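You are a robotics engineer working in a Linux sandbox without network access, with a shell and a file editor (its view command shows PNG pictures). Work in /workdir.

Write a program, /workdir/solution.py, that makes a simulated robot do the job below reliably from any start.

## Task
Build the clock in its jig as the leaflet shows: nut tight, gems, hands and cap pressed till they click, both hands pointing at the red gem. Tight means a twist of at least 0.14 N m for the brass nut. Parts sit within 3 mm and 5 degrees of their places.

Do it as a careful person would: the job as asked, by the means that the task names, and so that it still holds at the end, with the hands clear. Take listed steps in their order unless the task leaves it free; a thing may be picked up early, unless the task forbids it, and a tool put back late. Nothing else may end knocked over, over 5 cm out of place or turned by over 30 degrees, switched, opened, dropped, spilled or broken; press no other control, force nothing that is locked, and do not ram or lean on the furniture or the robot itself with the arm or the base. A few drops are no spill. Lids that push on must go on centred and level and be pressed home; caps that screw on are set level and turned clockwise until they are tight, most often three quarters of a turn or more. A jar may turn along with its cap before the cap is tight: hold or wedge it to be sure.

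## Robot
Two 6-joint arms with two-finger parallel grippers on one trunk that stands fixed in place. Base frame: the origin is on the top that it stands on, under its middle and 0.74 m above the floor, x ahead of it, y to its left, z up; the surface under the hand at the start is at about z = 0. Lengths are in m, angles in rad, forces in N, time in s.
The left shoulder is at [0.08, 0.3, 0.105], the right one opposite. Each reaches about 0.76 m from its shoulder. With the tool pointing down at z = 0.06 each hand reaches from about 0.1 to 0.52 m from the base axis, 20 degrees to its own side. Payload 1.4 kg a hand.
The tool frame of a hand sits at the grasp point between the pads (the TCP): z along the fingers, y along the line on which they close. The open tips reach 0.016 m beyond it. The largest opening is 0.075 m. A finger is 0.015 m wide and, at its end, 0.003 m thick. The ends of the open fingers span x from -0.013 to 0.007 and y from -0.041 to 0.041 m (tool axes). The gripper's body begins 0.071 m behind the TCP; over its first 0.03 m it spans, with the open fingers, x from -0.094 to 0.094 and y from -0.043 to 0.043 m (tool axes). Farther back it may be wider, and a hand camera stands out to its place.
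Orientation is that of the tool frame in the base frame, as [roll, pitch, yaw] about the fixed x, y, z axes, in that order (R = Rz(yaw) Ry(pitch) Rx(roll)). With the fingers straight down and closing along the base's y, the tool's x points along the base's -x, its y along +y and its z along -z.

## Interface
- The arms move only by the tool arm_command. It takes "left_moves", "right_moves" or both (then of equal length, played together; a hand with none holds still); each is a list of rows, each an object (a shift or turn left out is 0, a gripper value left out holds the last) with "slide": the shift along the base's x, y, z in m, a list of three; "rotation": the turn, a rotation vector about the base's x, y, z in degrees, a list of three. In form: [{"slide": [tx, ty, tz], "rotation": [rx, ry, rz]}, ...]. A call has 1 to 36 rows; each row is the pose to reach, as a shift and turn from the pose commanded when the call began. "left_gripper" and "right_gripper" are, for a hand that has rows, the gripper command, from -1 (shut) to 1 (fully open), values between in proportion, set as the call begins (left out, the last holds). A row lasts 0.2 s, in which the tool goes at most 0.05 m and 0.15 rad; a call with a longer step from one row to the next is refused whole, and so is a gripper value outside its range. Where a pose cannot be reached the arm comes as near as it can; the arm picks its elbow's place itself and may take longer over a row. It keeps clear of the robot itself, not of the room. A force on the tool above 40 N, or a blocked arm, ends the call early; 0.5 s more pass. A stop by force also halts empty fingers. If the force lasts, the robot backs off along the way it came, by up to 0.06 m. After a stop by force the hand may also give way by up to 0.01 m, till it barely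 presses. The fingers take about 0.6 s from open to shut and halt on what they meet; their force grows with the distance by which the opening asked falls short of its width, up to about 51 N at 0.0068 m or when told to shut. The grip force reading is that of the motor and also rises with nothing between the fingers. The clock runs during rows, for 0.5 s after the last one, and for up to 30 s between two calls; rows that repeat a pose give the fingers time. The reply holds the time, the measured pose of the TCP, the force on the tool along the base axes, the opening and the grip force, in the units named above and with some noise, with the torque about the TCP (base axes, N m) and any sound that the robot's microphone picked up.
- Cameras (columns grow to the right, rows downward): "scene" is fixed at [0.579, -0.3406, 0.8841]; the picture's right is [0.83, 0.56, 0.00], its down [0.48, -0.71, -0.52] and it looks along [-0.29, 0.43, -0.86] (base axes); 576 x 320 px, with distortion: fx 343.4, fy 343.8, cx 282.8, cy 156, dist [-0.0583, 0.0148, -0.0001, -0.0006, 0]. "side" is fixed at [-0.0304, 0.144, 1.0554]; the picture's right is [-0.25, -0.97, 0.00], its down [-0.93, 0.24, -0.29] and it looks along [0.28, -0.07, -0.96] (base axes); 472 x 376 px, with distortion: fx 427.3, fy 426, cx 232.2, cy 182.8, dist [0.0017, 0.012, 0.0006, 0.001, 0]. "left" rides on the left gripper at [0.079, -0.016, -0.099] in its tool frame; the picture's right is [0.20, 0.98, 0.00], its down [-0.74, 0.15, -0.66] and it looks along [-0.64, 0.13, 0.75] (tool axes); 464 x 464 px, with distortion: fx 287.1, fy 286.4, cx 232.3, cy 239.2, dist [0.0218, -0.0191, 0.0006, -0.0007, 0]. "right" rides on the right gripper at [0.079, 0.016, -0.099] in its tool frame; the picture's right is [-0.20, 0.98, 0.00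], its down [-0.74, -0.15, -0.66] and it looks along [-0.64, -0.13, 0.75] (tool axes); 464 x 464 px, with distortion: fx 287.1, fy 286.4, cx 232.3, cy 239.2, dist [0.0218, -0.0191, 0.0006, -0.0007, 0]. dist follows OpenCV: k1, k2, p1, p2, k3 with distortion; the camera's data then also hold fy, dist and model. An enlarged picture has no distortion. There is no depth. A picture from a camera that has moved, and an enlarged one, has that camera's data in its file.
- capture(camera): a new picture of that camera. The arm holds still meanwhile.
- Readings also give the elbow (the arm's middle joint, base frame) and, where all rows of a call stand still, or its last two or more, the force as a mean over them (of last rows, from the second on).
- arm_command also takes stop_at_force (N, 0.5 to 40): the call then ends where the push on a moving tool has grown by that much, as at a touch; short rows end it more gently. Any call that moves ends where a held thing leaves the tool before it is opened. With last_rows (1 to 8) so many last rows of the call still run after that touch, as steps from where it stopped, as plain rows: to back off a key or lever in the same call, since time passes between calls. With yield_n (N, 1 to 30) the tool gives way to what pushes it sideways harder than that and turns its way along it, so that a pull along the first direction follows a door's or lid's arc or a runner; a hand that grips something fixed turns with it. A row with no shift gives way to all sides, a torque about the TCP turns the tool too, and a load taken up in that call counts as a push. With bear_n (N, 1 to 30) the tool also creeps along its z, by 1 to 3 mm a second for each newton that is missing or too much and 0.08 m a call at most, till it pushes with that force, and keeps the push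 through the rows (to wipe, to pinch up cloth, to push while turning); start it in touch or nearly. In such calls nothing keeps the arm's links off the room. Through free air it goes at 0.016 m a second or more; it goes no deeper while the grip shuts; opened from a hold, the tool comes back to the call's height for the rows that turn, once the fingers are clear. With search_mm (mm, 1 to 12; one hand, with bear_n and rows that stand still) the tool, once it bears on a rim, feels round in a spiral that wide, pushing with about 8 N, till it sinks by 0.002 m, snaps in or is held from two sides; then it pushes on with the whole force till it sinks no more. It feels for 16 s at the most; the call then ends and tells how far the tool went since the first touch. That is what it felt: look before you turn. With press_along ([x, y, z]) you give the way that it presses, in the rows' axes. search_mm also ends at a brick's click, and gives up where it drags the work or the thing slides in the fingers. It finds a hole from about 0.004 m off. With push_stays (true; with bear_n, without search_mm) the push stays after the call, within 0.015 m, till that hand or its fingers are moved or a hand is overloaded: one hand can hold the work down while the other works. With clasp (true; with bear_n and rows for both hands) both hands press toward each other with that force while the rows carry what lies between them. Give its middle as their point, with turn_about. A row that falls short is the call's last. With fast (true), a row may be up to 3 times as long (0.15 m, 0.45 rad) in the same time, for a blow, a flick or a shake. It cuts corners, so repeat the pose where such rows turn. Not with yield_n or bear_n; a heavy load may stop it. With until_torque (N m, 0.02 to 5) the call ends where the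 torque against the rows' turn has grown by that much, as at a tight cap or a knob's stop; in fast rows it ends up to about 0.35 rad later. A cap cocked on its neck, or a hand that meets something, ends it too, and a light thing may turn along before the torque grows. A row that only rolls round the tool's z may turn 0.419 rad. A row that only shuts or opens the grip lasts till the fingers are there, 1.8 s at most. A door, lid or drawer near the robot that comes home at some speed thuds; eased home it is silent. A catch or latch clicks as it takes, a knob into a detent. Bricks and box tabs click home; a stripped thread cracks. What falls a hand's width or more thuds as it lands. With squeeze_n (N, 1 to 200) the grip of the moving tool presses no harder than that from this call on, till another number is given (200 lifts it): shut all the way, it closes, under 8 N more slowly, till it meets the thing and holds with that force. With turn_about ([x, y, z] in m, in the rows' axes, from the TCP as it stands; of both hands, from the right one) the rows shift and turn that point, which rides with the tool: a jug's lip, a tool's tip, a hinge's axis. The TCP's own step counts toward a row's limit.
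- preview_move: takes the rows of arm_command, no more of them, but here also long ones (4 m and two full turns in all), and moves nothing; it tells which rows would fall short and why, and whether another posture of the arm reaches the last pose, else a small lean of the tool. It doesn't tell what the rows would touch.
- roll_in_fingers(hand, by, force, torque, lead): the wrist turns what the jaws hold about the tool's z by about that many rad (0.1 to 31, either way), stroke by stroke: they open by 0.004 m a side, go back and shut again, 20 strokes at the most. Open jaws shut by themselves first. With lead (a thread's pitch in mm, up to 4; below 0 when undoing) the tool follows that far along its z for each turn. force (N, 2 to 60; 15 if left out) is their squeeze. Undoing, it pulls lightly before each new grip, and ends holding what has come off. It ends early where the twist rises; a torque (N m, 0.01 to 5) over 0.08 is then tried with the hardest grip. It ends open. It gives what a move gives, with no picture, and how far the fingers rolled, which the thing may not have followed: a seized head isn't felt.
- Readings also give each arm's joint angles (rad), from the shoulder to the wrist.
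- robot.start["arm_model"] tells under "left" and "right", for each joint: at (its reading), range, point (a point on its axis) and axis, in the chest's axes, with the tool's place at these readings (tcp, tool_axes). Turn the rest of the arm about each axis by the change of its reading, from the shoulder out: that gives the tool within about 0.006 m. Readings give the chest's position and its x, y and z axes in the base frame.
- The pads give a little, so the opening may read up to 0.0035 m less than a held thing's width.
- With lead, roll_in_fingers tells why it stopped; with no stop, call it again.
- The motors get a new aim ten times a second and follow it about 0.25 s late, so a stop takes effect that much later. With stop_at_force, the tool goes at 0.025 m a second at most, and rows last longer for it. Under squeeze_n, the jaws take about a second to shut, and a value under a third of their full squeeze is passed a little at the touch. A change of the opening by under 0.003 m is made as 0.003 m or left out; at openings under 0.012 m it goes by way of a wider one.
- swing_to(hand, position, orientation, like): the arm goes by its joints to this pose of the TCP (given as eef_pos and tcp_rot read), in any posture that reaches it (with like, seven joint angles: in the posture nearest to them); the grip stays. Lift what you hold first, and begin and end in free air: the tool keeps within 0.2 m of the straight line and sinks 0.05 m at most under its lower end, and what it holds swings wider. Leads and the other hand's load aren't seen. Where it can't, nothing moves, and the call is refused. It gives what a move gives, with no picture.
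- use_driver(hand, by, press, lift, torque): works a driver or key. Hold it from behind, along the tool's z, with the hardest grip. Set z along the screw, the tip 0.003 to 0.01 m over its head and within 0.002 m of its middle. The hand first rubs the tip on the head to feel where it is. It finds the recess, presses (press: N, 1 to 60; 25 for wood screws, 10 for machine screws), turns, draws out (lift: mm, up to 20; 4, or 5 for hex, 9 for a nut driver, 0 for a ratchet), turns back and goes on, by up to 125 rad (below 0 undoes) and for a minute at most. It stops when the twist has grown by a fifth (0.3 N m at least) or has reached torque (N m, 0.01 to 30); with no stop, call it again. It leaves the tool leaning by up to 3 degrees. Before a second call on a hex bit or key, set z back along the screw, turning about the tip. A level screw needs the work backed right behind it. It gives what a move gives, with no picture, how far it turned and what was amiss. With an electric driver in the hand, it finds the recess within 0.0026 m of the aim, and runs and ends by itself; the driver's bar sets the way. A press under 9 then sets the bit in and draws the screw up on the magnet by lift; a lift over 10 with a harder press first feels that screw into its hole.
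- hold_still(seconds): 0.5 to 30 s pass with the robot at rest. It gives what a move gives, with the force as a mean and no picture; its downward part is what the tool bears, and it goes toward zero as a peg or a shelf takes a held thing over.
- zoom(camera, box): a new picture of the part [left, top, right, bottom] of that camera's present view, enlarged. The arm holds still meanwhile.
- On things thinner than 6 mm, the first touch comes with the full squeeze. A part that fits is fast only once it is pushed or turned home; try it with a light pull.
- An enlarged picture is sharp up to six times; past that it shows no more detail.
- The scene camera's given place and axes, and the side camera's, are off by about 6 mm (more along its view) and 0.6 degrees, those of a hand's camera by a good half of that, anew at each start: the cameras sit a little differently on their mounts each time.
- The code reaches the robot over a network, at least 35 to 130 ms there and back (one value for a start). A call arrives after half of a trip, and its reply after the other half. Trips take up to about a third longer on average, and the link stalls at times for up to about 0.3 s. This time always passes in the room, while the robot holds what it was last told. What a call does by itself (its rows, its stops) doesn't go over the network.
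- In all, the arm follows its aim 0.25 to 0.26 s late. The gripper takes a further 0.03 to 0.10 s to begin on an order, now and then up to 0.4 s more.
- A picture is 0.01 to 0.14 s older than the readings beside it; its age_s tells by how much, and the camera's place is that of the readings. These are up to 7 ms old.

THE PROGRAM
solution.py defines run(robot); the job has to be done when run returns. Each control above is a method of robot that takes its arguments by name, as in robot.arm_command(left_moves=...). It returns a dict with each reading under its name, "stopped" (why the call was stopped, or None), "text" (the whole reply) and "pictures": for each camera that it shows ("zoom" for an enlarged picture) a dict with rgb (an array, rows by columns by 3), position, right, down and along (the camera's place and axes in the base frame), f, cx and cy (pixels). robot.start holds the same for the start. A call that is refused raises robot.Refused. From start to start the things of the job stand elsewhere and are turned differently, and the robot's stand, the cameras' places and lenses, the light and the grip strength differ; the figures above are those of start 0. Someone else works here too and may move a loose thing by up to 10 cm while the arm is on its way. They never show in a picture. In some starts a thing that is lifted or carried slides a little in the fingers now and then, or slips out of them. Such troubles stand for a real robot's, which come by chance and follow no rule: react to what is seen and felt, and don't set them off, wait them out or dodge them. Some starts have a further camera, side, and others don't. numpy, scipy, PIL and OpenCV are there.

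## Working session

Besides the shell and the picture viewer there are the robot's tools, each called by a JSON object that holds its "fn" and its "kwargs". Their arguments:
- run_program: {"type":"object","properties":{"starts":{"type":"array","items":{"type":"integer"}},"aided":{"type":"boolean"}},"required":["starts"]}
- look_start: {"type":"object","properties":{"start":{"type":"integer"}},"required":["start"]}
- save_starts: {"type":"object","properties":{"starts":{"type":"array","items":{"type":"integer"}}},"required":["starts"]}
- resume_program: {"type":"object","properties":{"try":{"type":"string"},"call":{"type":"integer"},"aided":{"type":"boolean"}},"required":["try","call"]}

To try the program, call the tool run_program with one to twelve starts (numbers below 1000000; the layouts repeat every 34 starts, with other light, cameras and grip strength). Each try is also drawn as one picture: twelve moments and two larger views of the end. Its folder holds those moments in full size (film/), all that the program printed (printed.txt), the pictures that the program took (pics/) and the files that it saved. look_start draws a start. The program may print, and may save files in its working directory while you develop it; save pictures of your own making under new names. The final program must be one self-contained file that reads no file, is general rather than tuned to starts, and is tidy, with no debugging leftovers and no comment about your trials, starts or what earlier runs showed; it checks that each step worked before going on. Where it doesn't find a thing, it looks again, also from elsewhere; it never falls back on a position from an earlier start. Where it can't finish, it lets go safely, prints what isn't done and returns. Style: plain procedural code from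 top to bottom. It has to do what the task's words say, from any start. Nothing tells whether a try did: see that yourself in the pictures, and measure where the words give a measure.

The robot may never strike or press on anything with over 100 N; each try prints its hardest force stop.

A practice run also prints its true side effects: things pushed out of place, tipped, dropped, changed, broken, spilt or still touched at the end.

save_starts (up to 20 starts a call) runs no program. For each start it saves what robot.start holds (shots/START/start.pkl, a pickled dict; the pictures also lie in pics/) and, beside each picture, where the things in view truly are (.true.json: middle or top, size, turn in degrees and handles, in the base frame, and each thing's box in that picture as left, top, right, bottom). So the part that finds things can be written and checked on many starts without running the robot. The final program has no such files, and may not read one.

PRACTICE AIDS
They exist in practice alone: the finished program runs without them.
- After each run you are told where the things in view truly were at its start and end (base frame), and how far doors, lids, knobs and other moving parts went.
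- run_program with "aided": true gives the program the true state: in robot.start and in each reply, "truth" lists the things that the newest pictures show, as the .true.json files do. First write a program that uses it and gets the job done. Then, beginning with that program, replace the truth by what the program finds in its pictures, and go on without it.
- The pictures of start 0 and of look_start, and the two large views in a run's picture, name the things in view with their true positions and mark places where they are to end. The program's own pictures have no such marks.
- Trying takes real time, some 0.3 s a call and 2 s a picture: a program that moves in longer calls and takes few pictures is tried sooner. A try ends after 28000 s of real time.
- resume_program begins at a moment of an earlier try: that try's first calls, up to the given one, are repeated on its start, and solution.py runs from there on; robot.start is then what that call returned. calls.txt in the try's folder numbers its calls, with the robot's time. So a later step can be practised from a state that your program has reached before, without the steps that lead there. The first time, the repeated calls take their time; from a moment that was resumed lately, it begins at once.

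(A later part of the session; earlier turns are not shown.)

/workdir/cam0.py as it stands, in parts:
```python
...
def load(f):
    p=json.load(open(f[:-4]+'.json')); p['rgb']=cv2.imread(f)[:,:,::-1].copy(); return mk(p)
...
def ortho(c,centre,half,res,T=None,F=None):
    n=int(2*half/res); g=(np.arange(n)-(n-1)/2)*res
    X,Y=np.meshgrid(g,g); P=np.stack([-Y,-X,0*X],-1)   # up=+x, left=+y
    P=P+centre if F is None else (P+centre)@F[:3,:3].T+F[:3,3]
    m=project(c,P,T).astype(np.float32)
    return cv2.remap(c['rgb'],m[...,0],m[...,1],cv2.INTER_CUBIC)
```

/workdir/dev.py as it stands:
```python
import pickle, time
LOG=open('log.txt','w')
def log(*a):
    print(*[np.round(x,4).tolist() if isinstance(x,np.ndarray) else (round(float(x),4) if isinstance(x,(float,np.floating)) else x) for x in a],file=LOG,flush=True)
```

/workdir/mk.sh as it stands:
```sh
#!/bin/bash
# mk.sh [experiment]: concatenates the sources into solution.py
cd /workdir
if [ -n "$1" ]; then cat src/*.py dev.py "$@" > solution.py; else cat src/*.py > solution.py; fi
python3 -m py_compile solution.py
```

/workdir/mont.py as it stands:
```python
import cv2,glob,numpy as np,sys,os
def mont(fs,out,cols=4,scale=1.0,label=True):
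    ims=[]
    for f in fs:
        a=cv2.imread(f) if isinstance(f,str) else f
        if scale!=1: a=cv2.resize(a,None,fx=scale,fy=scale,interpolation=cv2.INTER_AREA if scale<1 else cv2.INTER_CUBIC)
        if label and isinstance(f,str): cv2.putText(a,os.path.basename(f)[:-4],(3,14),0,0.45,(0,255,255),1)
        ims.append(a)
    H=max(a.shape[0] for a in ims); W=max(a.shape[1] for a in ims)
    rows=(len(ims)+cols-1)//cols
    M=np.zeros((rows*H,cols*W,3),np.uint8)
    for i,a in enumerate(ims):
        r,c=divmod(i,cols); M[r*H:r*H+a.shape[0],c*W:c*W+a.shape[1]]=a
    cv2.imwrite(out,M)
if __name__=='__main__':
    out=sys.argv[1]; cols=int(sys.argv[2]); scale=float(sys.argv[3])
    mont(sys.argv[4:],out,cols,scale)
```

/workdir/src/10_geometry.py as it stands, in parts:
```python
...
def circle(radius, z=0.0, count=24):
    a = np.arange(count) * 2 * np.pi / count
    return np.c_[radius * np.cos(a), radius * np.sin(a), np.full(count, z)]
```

{"fn": "run_program", "kwargs": {"starts": [0,6,19,27], "aided": true}}

```text
start 0: the program ran to its end; ended at 89 s after 71 calls; force stops 0; side effects: none; picture: runs/007_start0/film.png
truly, at the start (base frame, m): clock movement middle [0.172, 0.071, 0.027], turned -88.0 degrees; rubber washer middle [0.422, -0.035, 0.02], turned -90.0 degrees; clock dial middle [0.325, 0.429, 0.032], turned -76.0 degrees; steel washer middle [0.422, -0.085, 0.019], turned -90.0 degrees; brass nut middle [0.422, -0.135, 0.022], turned -90.0 degrees; hour hand middle [0.482, -0.048, 0.022], turned 180.0 degrees; minute hand middle [0.482, -0.158, 0.022], turned -180.0 degrees; centre cap middle [0.407, -0.207, 0.014], turned -137.0 degrees; green gem middle [0.292, -0.085, 0.017], turned -90.0 degrees;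 pink gem middle [0.332, -0.125, 0.017], turned -90.0 degrees; blue gem middle [0.171, -0.041, 0.008], turned 39.0 degrees; green gem middle [0.365, -0.231, 0.008], turned 16.0 degrees; pink gem middle [0.319, -0.276, 0.008], turned -114.0 degrees; blue gem middle [0.332, -0.085, 0.017], turned -90.0 degrees; green gem middle [0.252, -0.125, 0.017], turned -90.0 degrees; pink gem middle [0.292, -0.045, 0.017], turned -90.0 degrees
truly, at the end (base frame, m): clock movement middle [0.172, 0.071, 0.027], turned -88.0 degrees; rubber washer middle [0.422, -0.035, 0.02], turned -90.0 degrees; clock dial middle [0.325, 0.429, 0.032], turned -76.0 degrees; steel washer middle [0.422, -0.085, 0.019], turned -90.0 degrees; brass nut middle [0.422, -0.135, 0.022], turned -90.0 degrees; hour hand middle [0.482, -0.048, 0.022], turned 180.0 degrees; minute hand middle [0.482, -0.158, 0.022], turned -180.0 degrees; centre cap middle [0.407, -0.207, 0.014], turned -137.0 degrees; green gem middle [0.292, -0.085, 0.017], turned -90.0 degrees; pink gem middle [0.332, -0.125, 0.017], turned -90.0 degrees; blue gem middle [0.171, -0.041, 0.008], turned 39.0 degrees; green gem middle [0.365, -0.231, 0.008], turned 16.0 degrees; pink gem middle [0.319, -0.276, 0.008], turned -114.0 degrees; blue gem middle [0.332, -0.085, 0.017], turned -90.0 degrees; green gem middle [0.252, -0.125, 0.017], turned -90.0 degrees; pink gem middle [0.292, -0.045, 0.017], turned -90.0 degrees

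start 6: the program ran to its end; ended at 89 s after 71 calls; force stops 0; side effects: none; picture: runs/007_start6/film.png
truly, at the start (base frame, m): clock movement middle [0.153, 0.512, 0.027], turned 107.0 degrees; rubber washer middle [0.422, 0.165, 0.02], turned -90.0 degrees; clock dial middle [0.365, 0.631, 0.032], turned -100.0 degrees; steel washer middle [0.422, 0.115, 0.019], turned -90.0 degrees; brass nut middle [0.422, 0.065, 0.022], turned -90.0 degrees; hour hand middle [0.482, 0.152, 0.022], turned 180.0 degrees; minute hand middle [0.482, 0.042, 0.022], turned -180.0 degrees; centre cap middle [0.375, -0.014, 0.006], turned 21.0 degrees; green gem middle [0.297, 0.121, 0.017], turned -93.0 degrees; pink gem middle [0.335, 0.079, 0.017], turned -93.0 degrees; blue gem middle [0.204, 0.145, 0.008], turned -58.0 degrees; green gem middle [0.287, -0.028, 0.008], turned -83.0 degrees; pink gem middle [0.204, -0.01, 0.008], turned -77.0 degrees; blue gem middle [0.337, 0.119, 0.017], turned -93.0 degrees; green gem middle [0.164, 0.197, 0.009], turned -102.0 degrees; pink gem middle [0.3, 0.161, 0.017], turned -93.0 degrees
truly, at the end (base frame, m): clock movement middle [0.153, 0.512, 0.027], turned 107.0 degrees; rubber washer middle [0.422, 0.165, 0.02], turned -90.0 degrees; clock dial middle [0.365, 0.631, 0.032], turned -100.0 degrees; steel washer middle [0.422, 0.115, 0.019], turned -90.0 degrees; brass nut middle [0.422, 0.065, 0.022], turned -90.0 degrees; hour hand middle [0.482, 0.152, 0.022], turned 180.0 degrees; minute hand middle [0.482, 0.042, 0.022], turned -180.0 degrees; centre cap middle [0.375, -0.014, 0.006], turned 21.0 degrees; green gem middle [0.297, 0.121, 0.017], turned -93.0 degrees; pink gem middle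 [0.335, 0.079, 0.017], turned -93.0 degrees; blue gem middle [0.204, 0.145, 0.008], turned -58.0 degrees; green gem middle [0.287, -0.028, 0.008], turned -83.0 degrees; pink gem middle [0.204, -0.01, 0.008], turned -77.0 degrees; blue gem middle [0.337, 0.119, 0.017], turned -93.0 degrees; green gem middle [0.164, 0.197, 0.009], turned -102.0 degrees; pink gem middle [0.3, 0.161, 0.017], turned -93.0 degrees

start 19: the program ran to its end; ended at 95 s after 71 calls; force stops 0; side effects: none; picture: runs/007_start19/film.png
truly, at the start (base frame, m): clock movement middle [0.146, 0.217, 0.027], turned 163.0 degrees; rubber washer middle [0.422, -0.135, 0.02], turned -90.0 degrees; clock dial middle [0.399, 0.236, 0.032], turned -94.0 degrees; steel washer middle [0.422, -0.185, 0.019], turned -90.0 degrees; brass nut middle [0.422, -0.235, 0.022], turned -90.0 degrees; hour hand middle [0.482, -0.148, 0.022], turned 180.0 degrees; minute hand middle [0.482, -0.258, 0.022], turned -180.0 degrees; centre cap middle [0.414, -0.351, 0.006], turned -165.0 degrees; green gem middle [0.38, -0.163, 0.008], turned 6.0 degrees; pink gem middle [0.362, -0.268, 0.008], turned -142.0 degrees; blue gem middle [0.174, -0.051, 0.008], turned -168.0 degrees; green gem middle [0.292, -0.265, 0.017], turned -90.0 degrees; pink gem middle [0.172, -0.125, 0.009], turned 20.0 degrees; blue gem middle [0.332, -0.185, 0.017], turned -90.0 degrees; green gem middle [0.252, -0.225, 0.017], turned -90.0 degrees; pink gem middle [0.306, -0.098, 0.009], turned 60.0 degrees
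truly, at the end (base frame, m): clock movement middle [0.146, 0.217, 0.027], turned 163.0 degrees; rubber washer middle [0.422, -0.135, 0.02], turned -90.0 degrees; clock dial middle [0.399, 0.236, 0.032], turned -94.0 degrees; steel washer middle [0.422, -0.185, 0.019], turned -90.0 degrees; brass nut middle [0.422, -0.235, 0.022], turned -90.0 degrees; hour hand middle [0.482, -0.148, 0.022], turned 180.0 degrees; minute hand middle [0.482, -0.258, 0.022], turned -180.0 degrees; centre cap middle [0.414, -0.351, 0.006], turned -165.0 degrees; green gem middle [0.38, -0.163, 0.008], turned 6.0 degrees; pink gem middle [0.362, -0.268, 0.008], turned -142.0 degrees; blue gem middle [0.174, -0.051, 0.008], turned -168.0 degrees; green gem middle [0.292, -0.265, 0.017], turned -90.0 degrees; pink gem middle [0.172, -0.125, 0.009], turned 20.0 degrees; blue gem middle [0.332, -0.185, 0.017], turned -90.0 degrees; green gem middle [0.252, -0.225, 0.017], turned -90.0 degrees; pink gem middle [0.306, -0.098, 0.009], turned 60.0 degrees

start 27: the program ran to its end; ended at 88 s after 71 calls; force stops 0; side effects: none; picture: runs/007_start27/film.png
truly, at the start (base frame, m): clock movement middle [0.182, 0.203, 0.027], turned 83.0 degrees; rubber washer middle [0.423, -0.091, 0.02], turned -66.0 degrees; clock dial middle [0.352, 0.416, 0.032], turned -91.0 degrees; steel washer middle [0.443, -0.137, 0.019], turned -66.0 degrees; brass nut middle [0.463, -0.183, 0.022], turned -66.0 degrees; hour hand middle [0.483, -0.078, 0.022], turned -156.0 degrees; minute hand middle [0.527, -0.179, 0.022], turned -156.0 degrees; centre cap middle [0.366, -0.19, 0.006], turned 61.0 degrees; green gem middle [0.292, -0.085, 0.017], turned -90.0 degrees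; pink gem middle [0.332, -0.125, 0.017], turned -90.0 degrees; blue gem middle [0.157, -0.021, 0.008], turned -159.0 degrees; green gem middle [0.359, -0.231, 0.008], turned 119.0 degrees; pink gem middle [0.121, -0.15, 0.008], turned -161.0 degrees; blue gem middle [0.332, -0.085, 0.017], turned -90.0 degrees; green gem middle [0.209, -0.164, 0.009], turned 81.0 degrees; pink gem middle [0.233, 0.009, 0.008], turned -117.0 degrees
truly, at the end (base frame, m): clock movement middle [0.182, 0.203, 0.027], turned 83.0 degrees; rubber washer middle [0.423, -0.091, 0.02], turned -66.0 degrees; clock dial middle [0.352, 0.416, 0.032], turned -91.0 degrees; steel washer middle [0.443, -0.137, 0.019], turned -66.0 degrees; brass nut middle [0.463, -0.183, 0.022], turned -66.0 degrees; hour hand middle [0.483, -0.078, 0.022], turned -156.0 degrees; minute hand middle [0.527, -0.179, 0.022], turned -156.0 degrees; centre cap middle [0.366, -0.19, 0.006], turned 61.0 degrees; green gem middle [0.292, -0.085, 0.017], turned -90.0 degrees; pink gem middle [0.332, -0.125, 0.017], turned -90.0 degrees; blue gem middle [0.157, -0.021, 0.008], turned -159.0 degrees; green gem middle [0.359, -0.231, 0.008], turned 119.0 degrees; pink gem middle [0.121, -0.15, 0.008], turned -161.0 degrees; blue gem middle [0.332, -0.085, 0.017], turned -90.0 degrees; green gem middle [0.209, -0.164, 0.009], turned 81.0 degrees; pink gem middle [0.233, 0.009, 0.008], turned -117.0 degrees
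```

```bash
cd /workdir; cat runs/007_start0/log.txt
```

```text
left 85 0.06 [-0.0009, 0.0057, -0.0046, -0.0016, 0.0019, 0.0017]
left 50 0.06 [-0.0013, 0.0006, 0.0019, -0.0019, -0.0032, -0.0002]
left 10 0.06 [-0.013, 0.001, 0.0154, 0.0021, -0.0003, -0.0012]
left -30 0.06 [-0.0022, -0.0006, -0.0041, -0.001, 0.0011, 0.0]
left -70 0.06 [-0.0021, 0.0009, -0.0019, -0.0008, 0.0005, 0.0005]
right -10 0.06 [0.0036, -0.0003, 0.0051, -0.0005, 0.0015, 0.0003]
right 30 0.06 [0.0013, 0.0069, -0.0118, -0.0014, -0.0012, -0.0008]
right 70 0.06 [-0.0005, -0.0004, -0.0022, -0.0009, -0.0019, -0.0007]
0 0 [0.7, -0.1, -1.02] [-1.4, 0.7, -3.5]
0 1 [0.57, 0.01, -1.02] [-0.4, -0.5, -0.3]
0 2 [0.61, -0.02, -1.02] [0.7, -1.0, 0.6]
0 3 [0.74, -0.05, -0.84] [0.5, -0.0, 1.8]
0 4 [0.61, -0.02, -0.91] [0.5, -0.2, 1.5]
0 5 [0.44, 0.12, -0.73] [-0.5, -0.1, 0.5]
  still [0.3, 0.23, -0.85] [-0.8, -1.1, -0.7]
  still [0.3, 0.23, -0.85] [-0.9, -1.2, -0.9]
1 0 [-0.47, -0.01, -0.19] [0.1, -1.3, -0.5]
1 1 [-0.08, 0.19, 0.03] [0.2, 0.2, -2.5]
1 2 [0.35, -0.18, 0.2] [0.3, 3.3, -0.2]
1 3 [0.36, -0.18, -0.09] [1.0, 0.3, 0.9]
1 4 [0.36, -0.18, 0.08] [-0.0, 0.4, 0.9]
1 5 [-0.12, 0.06, 0.17] [-0.2, 0.1, 0.9]
  still [-0.26, 0.33, 0.03] [-0.6, -1.1, -0.3]
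  still [-0.26, 0.33, 0.03] [-0.6, -1.1, -0.4]
2 0 [0.33, 0.11, 1.14] [-1.5, 1.3, -1.6]
2 1 [0.24, 0.19, 0.69] [0.5, -0.5, 1.1]
2 2 [0.24, 0.19, 0.69] [0.2, -0.4, 0.9]
2 3 [0.24, 0.19, 0.69] [0.2, -0.4, 0.9]
2 4 [0.2, 0.23, 0.69] [-0.2, -0.3, 0.4]
2 5 [0.2, 0.23, 0.69] [-0.1, -0.3, 0.2]
  still [0.11, 0.3, 0.69] [-0.2, -0.4, 0.0]
  still [0.11, 0.3, 0.69] [-0.0, -0.2, -0.1]
3 0 [0.26, -0.6, 0.33] [0.7, 2.0, -3.5]
3 1 [-0.13, -0.0, -0.03] [-0.2, -0.2, 1.6]
3 2 [-0.21, 0.07, -0.15] [-0.2, -0.5, 1.1]
3 3 [-0.26, 0.11, -0.15] [0.2, -0.7, 0.6]
3 4 [-0.35, 0.18, -0.15] [-0.7, -1.0, -0.5]
3 5 [-0.17, 0.12, -0.29] [0.5, -1.4, -1.5]
  still [0.0, -0.03, -0.12] [0.5, 0.2, 0.2]
  still [0.0, -0.03, -0.12] [0.5, 0.2, 0.2]
4 0 [0.48, 0.15, 1.05] [-0.9, 1.2, 0.9]
4 1 [0.52, 0.12, 0.88] [-0.5, 0.5, 0.6]
4 2 [0.48, 0.16, 0.76] [-0.0, 0.2, 0.5]
4 3 [0.43, 0.19, 0.88] [-0.7, 0.2, -0.3]
4 4 [0.43, 0.19, 0.77] [-0.2, -0.3, -0.4]
4 5 [0.43, 0.19, 0.77] [-0.3, -0.2, -0.3]
  still [0.43, 0.19, 0.77] [0.1, -0.2, -0.5]
  still [0.43, 0.19, 0.77] [0.1, -0.2, -0.5]
```

```bash
cd /workdir
python3 mont.py v/a.png 4 0.9 $(ls runs/007_start0/pics/*.png | grep -v 000_ | head -12)
```

```text
(no output)
```

View /workdir/v/a.png

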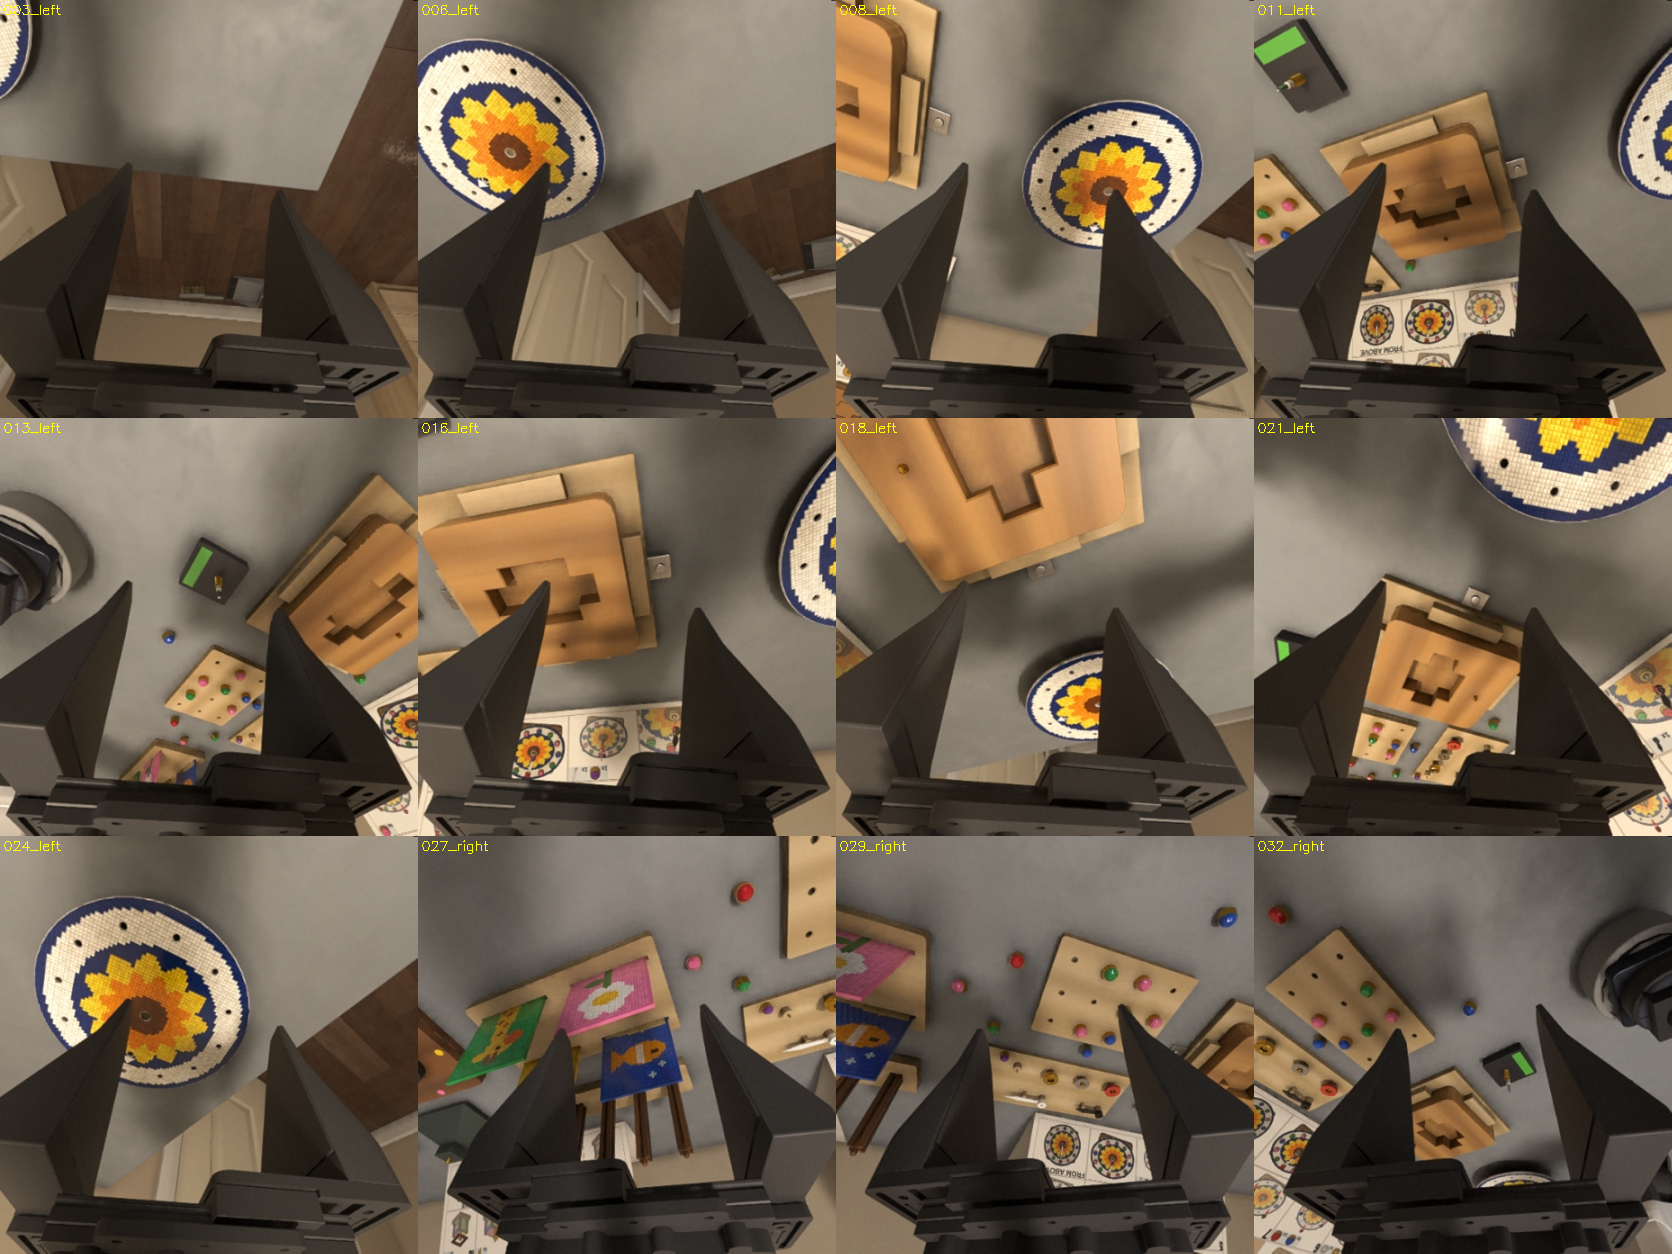

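```bash
cd /workdir; cat > t6.py <<'E'
from cam0 import *
from mont import mont
OFF=dict(enumerate([0,0,100,100,100,200,200,100,200,0,200,0,0,0,0,200,50,200,0,-100,0,100,50,100,0,100,100,0,50,100,100,50,200,100]))
ims=[]
for s in range(34):
    cs=[load(f'shots/{s}/pics/000_{k}.png') for k in ('scene','side')]
    c=max(cs,key=lambda c:-c['T'][2,2])
    if -c['T'][2,2]<0.6: continue
    o=ortho(c,np.array([0.35,OFF[s]/1000,0.012]),0.55,0.0025)[100:360,:,::-1].copy()
    for y in np.arange(-.5,.51,.1):
        for x in np.arange(.1,.61,.1):
            cv2.circle(o,(int(220-y/.0025),int(120-(x-.35)/.0025)),1,(0,0,255),-1)
    cv2.putText(o,str(s),(3,14),0,0.5,(0,255,255),1)
    ims.append(o)
mont(ims[:24],'v/a.png',4,1)
E
python3 t6.py
```

```text
(no output)
```

View /workdir/v/a.png

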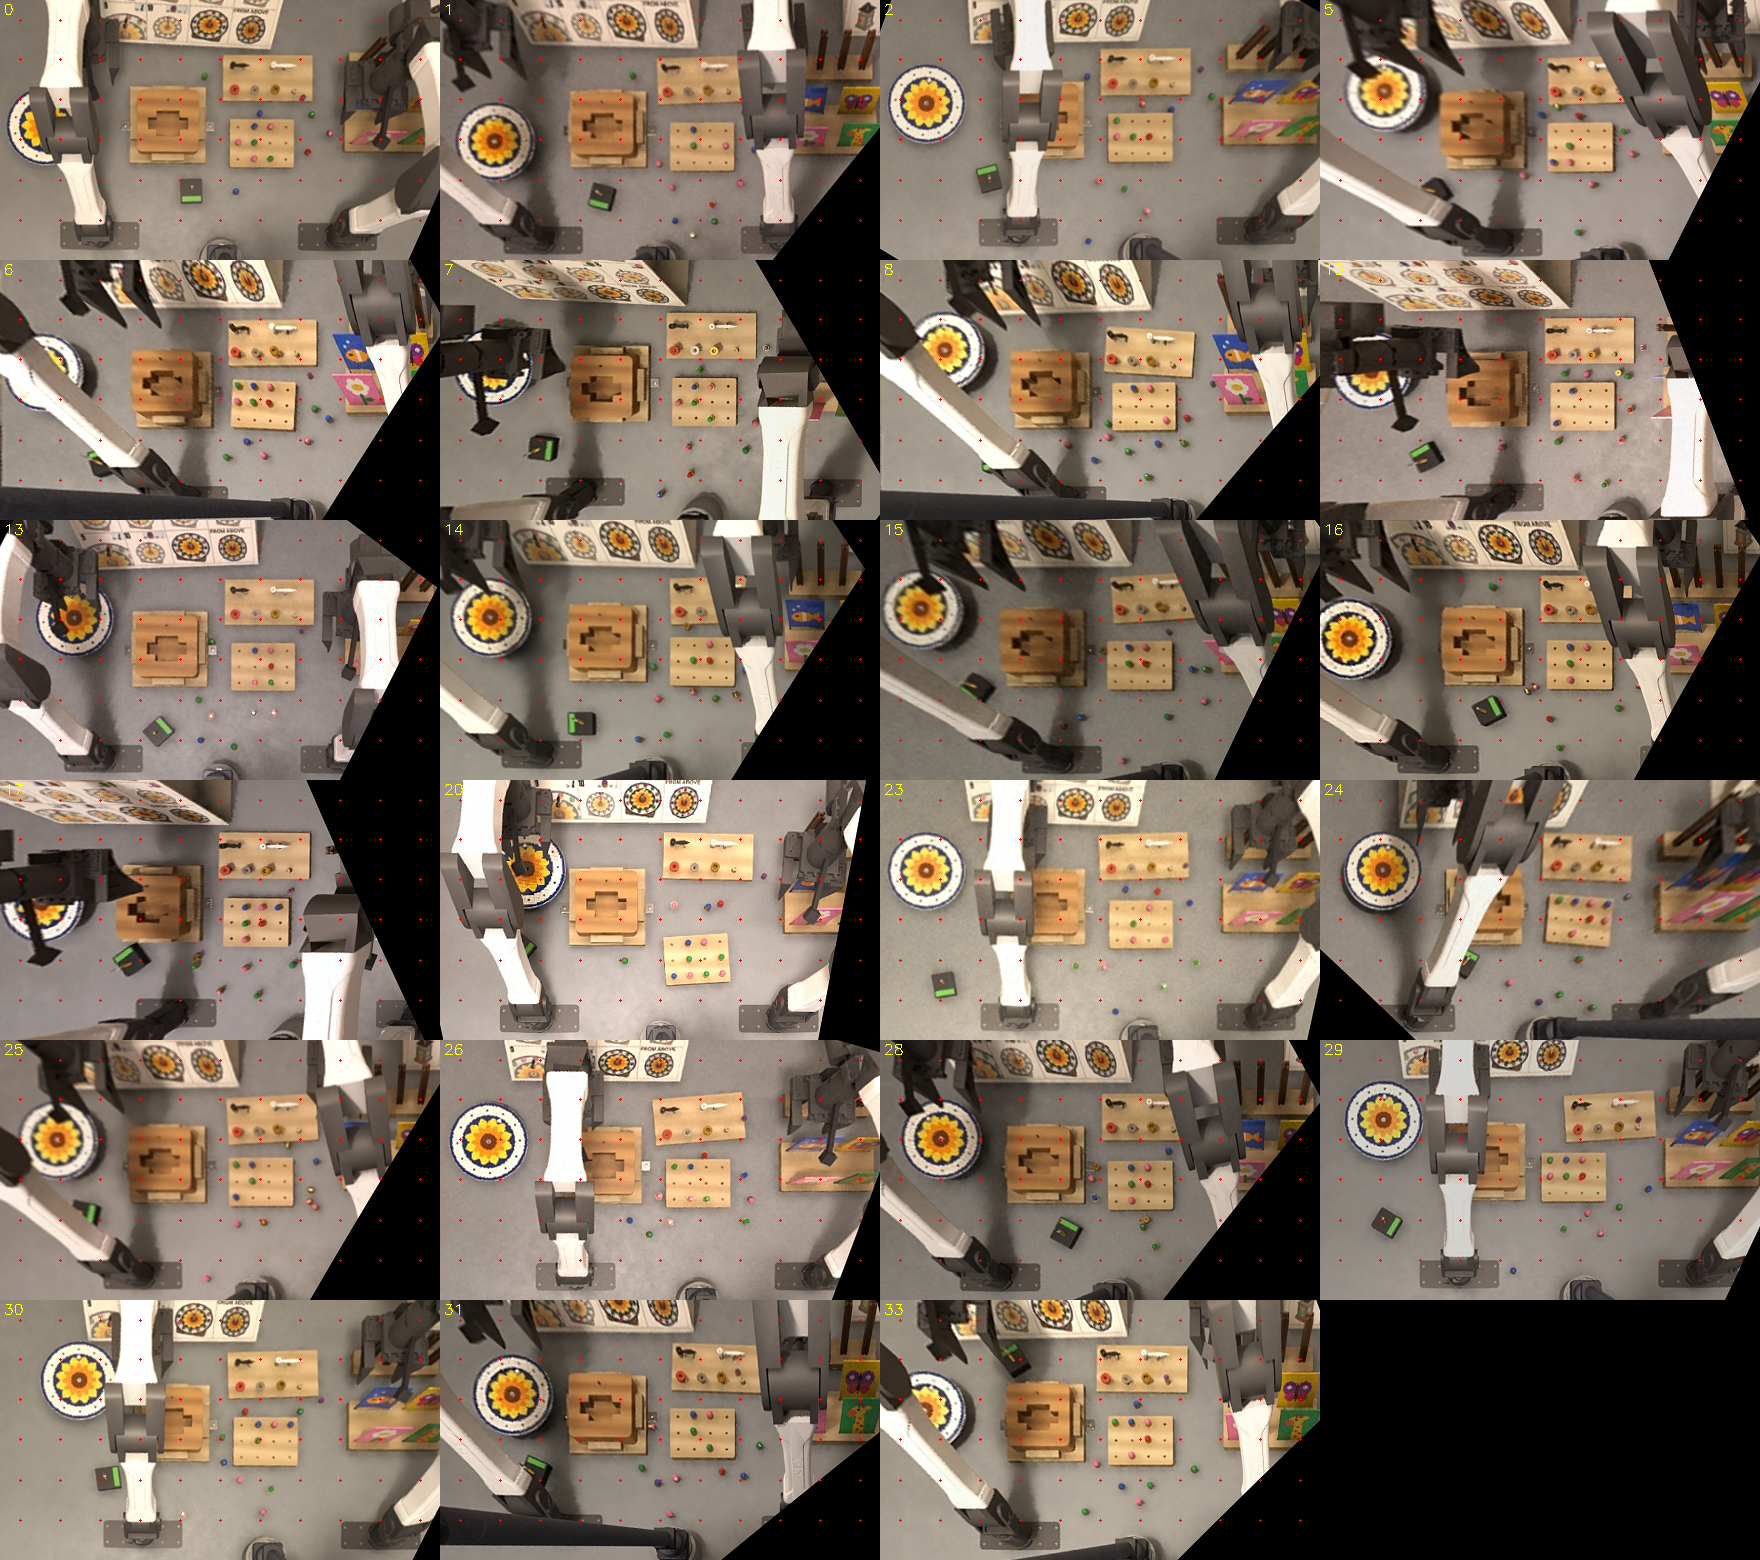

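```bash
cd /workdir
cat > t7.py <<'E'
from cam0 import *
from mont import mont
def grid(o,half,res,step=0.01):
    o=o[:,:,::-1].copy(); n=o.shape[0]
    for i in range(-int(half/step),int(half/step)+1):
        for j in range(-int(half/step),int(half/step)+1):
            cv2.circle(o,(int(round((n-1)/2+i*step/res)),int(round((n-1)/2+j*step/res))),2 if i%5==0 and j%5==0 else 1,(255,0,0) if i and j else (0,0,255),-1)
    return o
P='runs/003_start0/pics/'
ims=[grid(ortho(load(P+'005_zoom.png'),np.array([.337,.132,.036]),.12,.0003),.12,.0003),
grid(ortho(load(P+'006_zoom.png'),np.array([.452,-.115,.018]),.12,.0003),.12,.0003),
grid(ortho(load(P+'007_zoom.png'),np.array([.292,-.102,.012]),.12,.0003),.12,.0003),
grid(ortho(load(P+'008_zoom.png'),np.array([.172,.074,.018]),.04,.0001),.04,.0001)]
mont(ims,'v/a.png',2,1)
E
python3 t7.py
```

```text
(no output)
```

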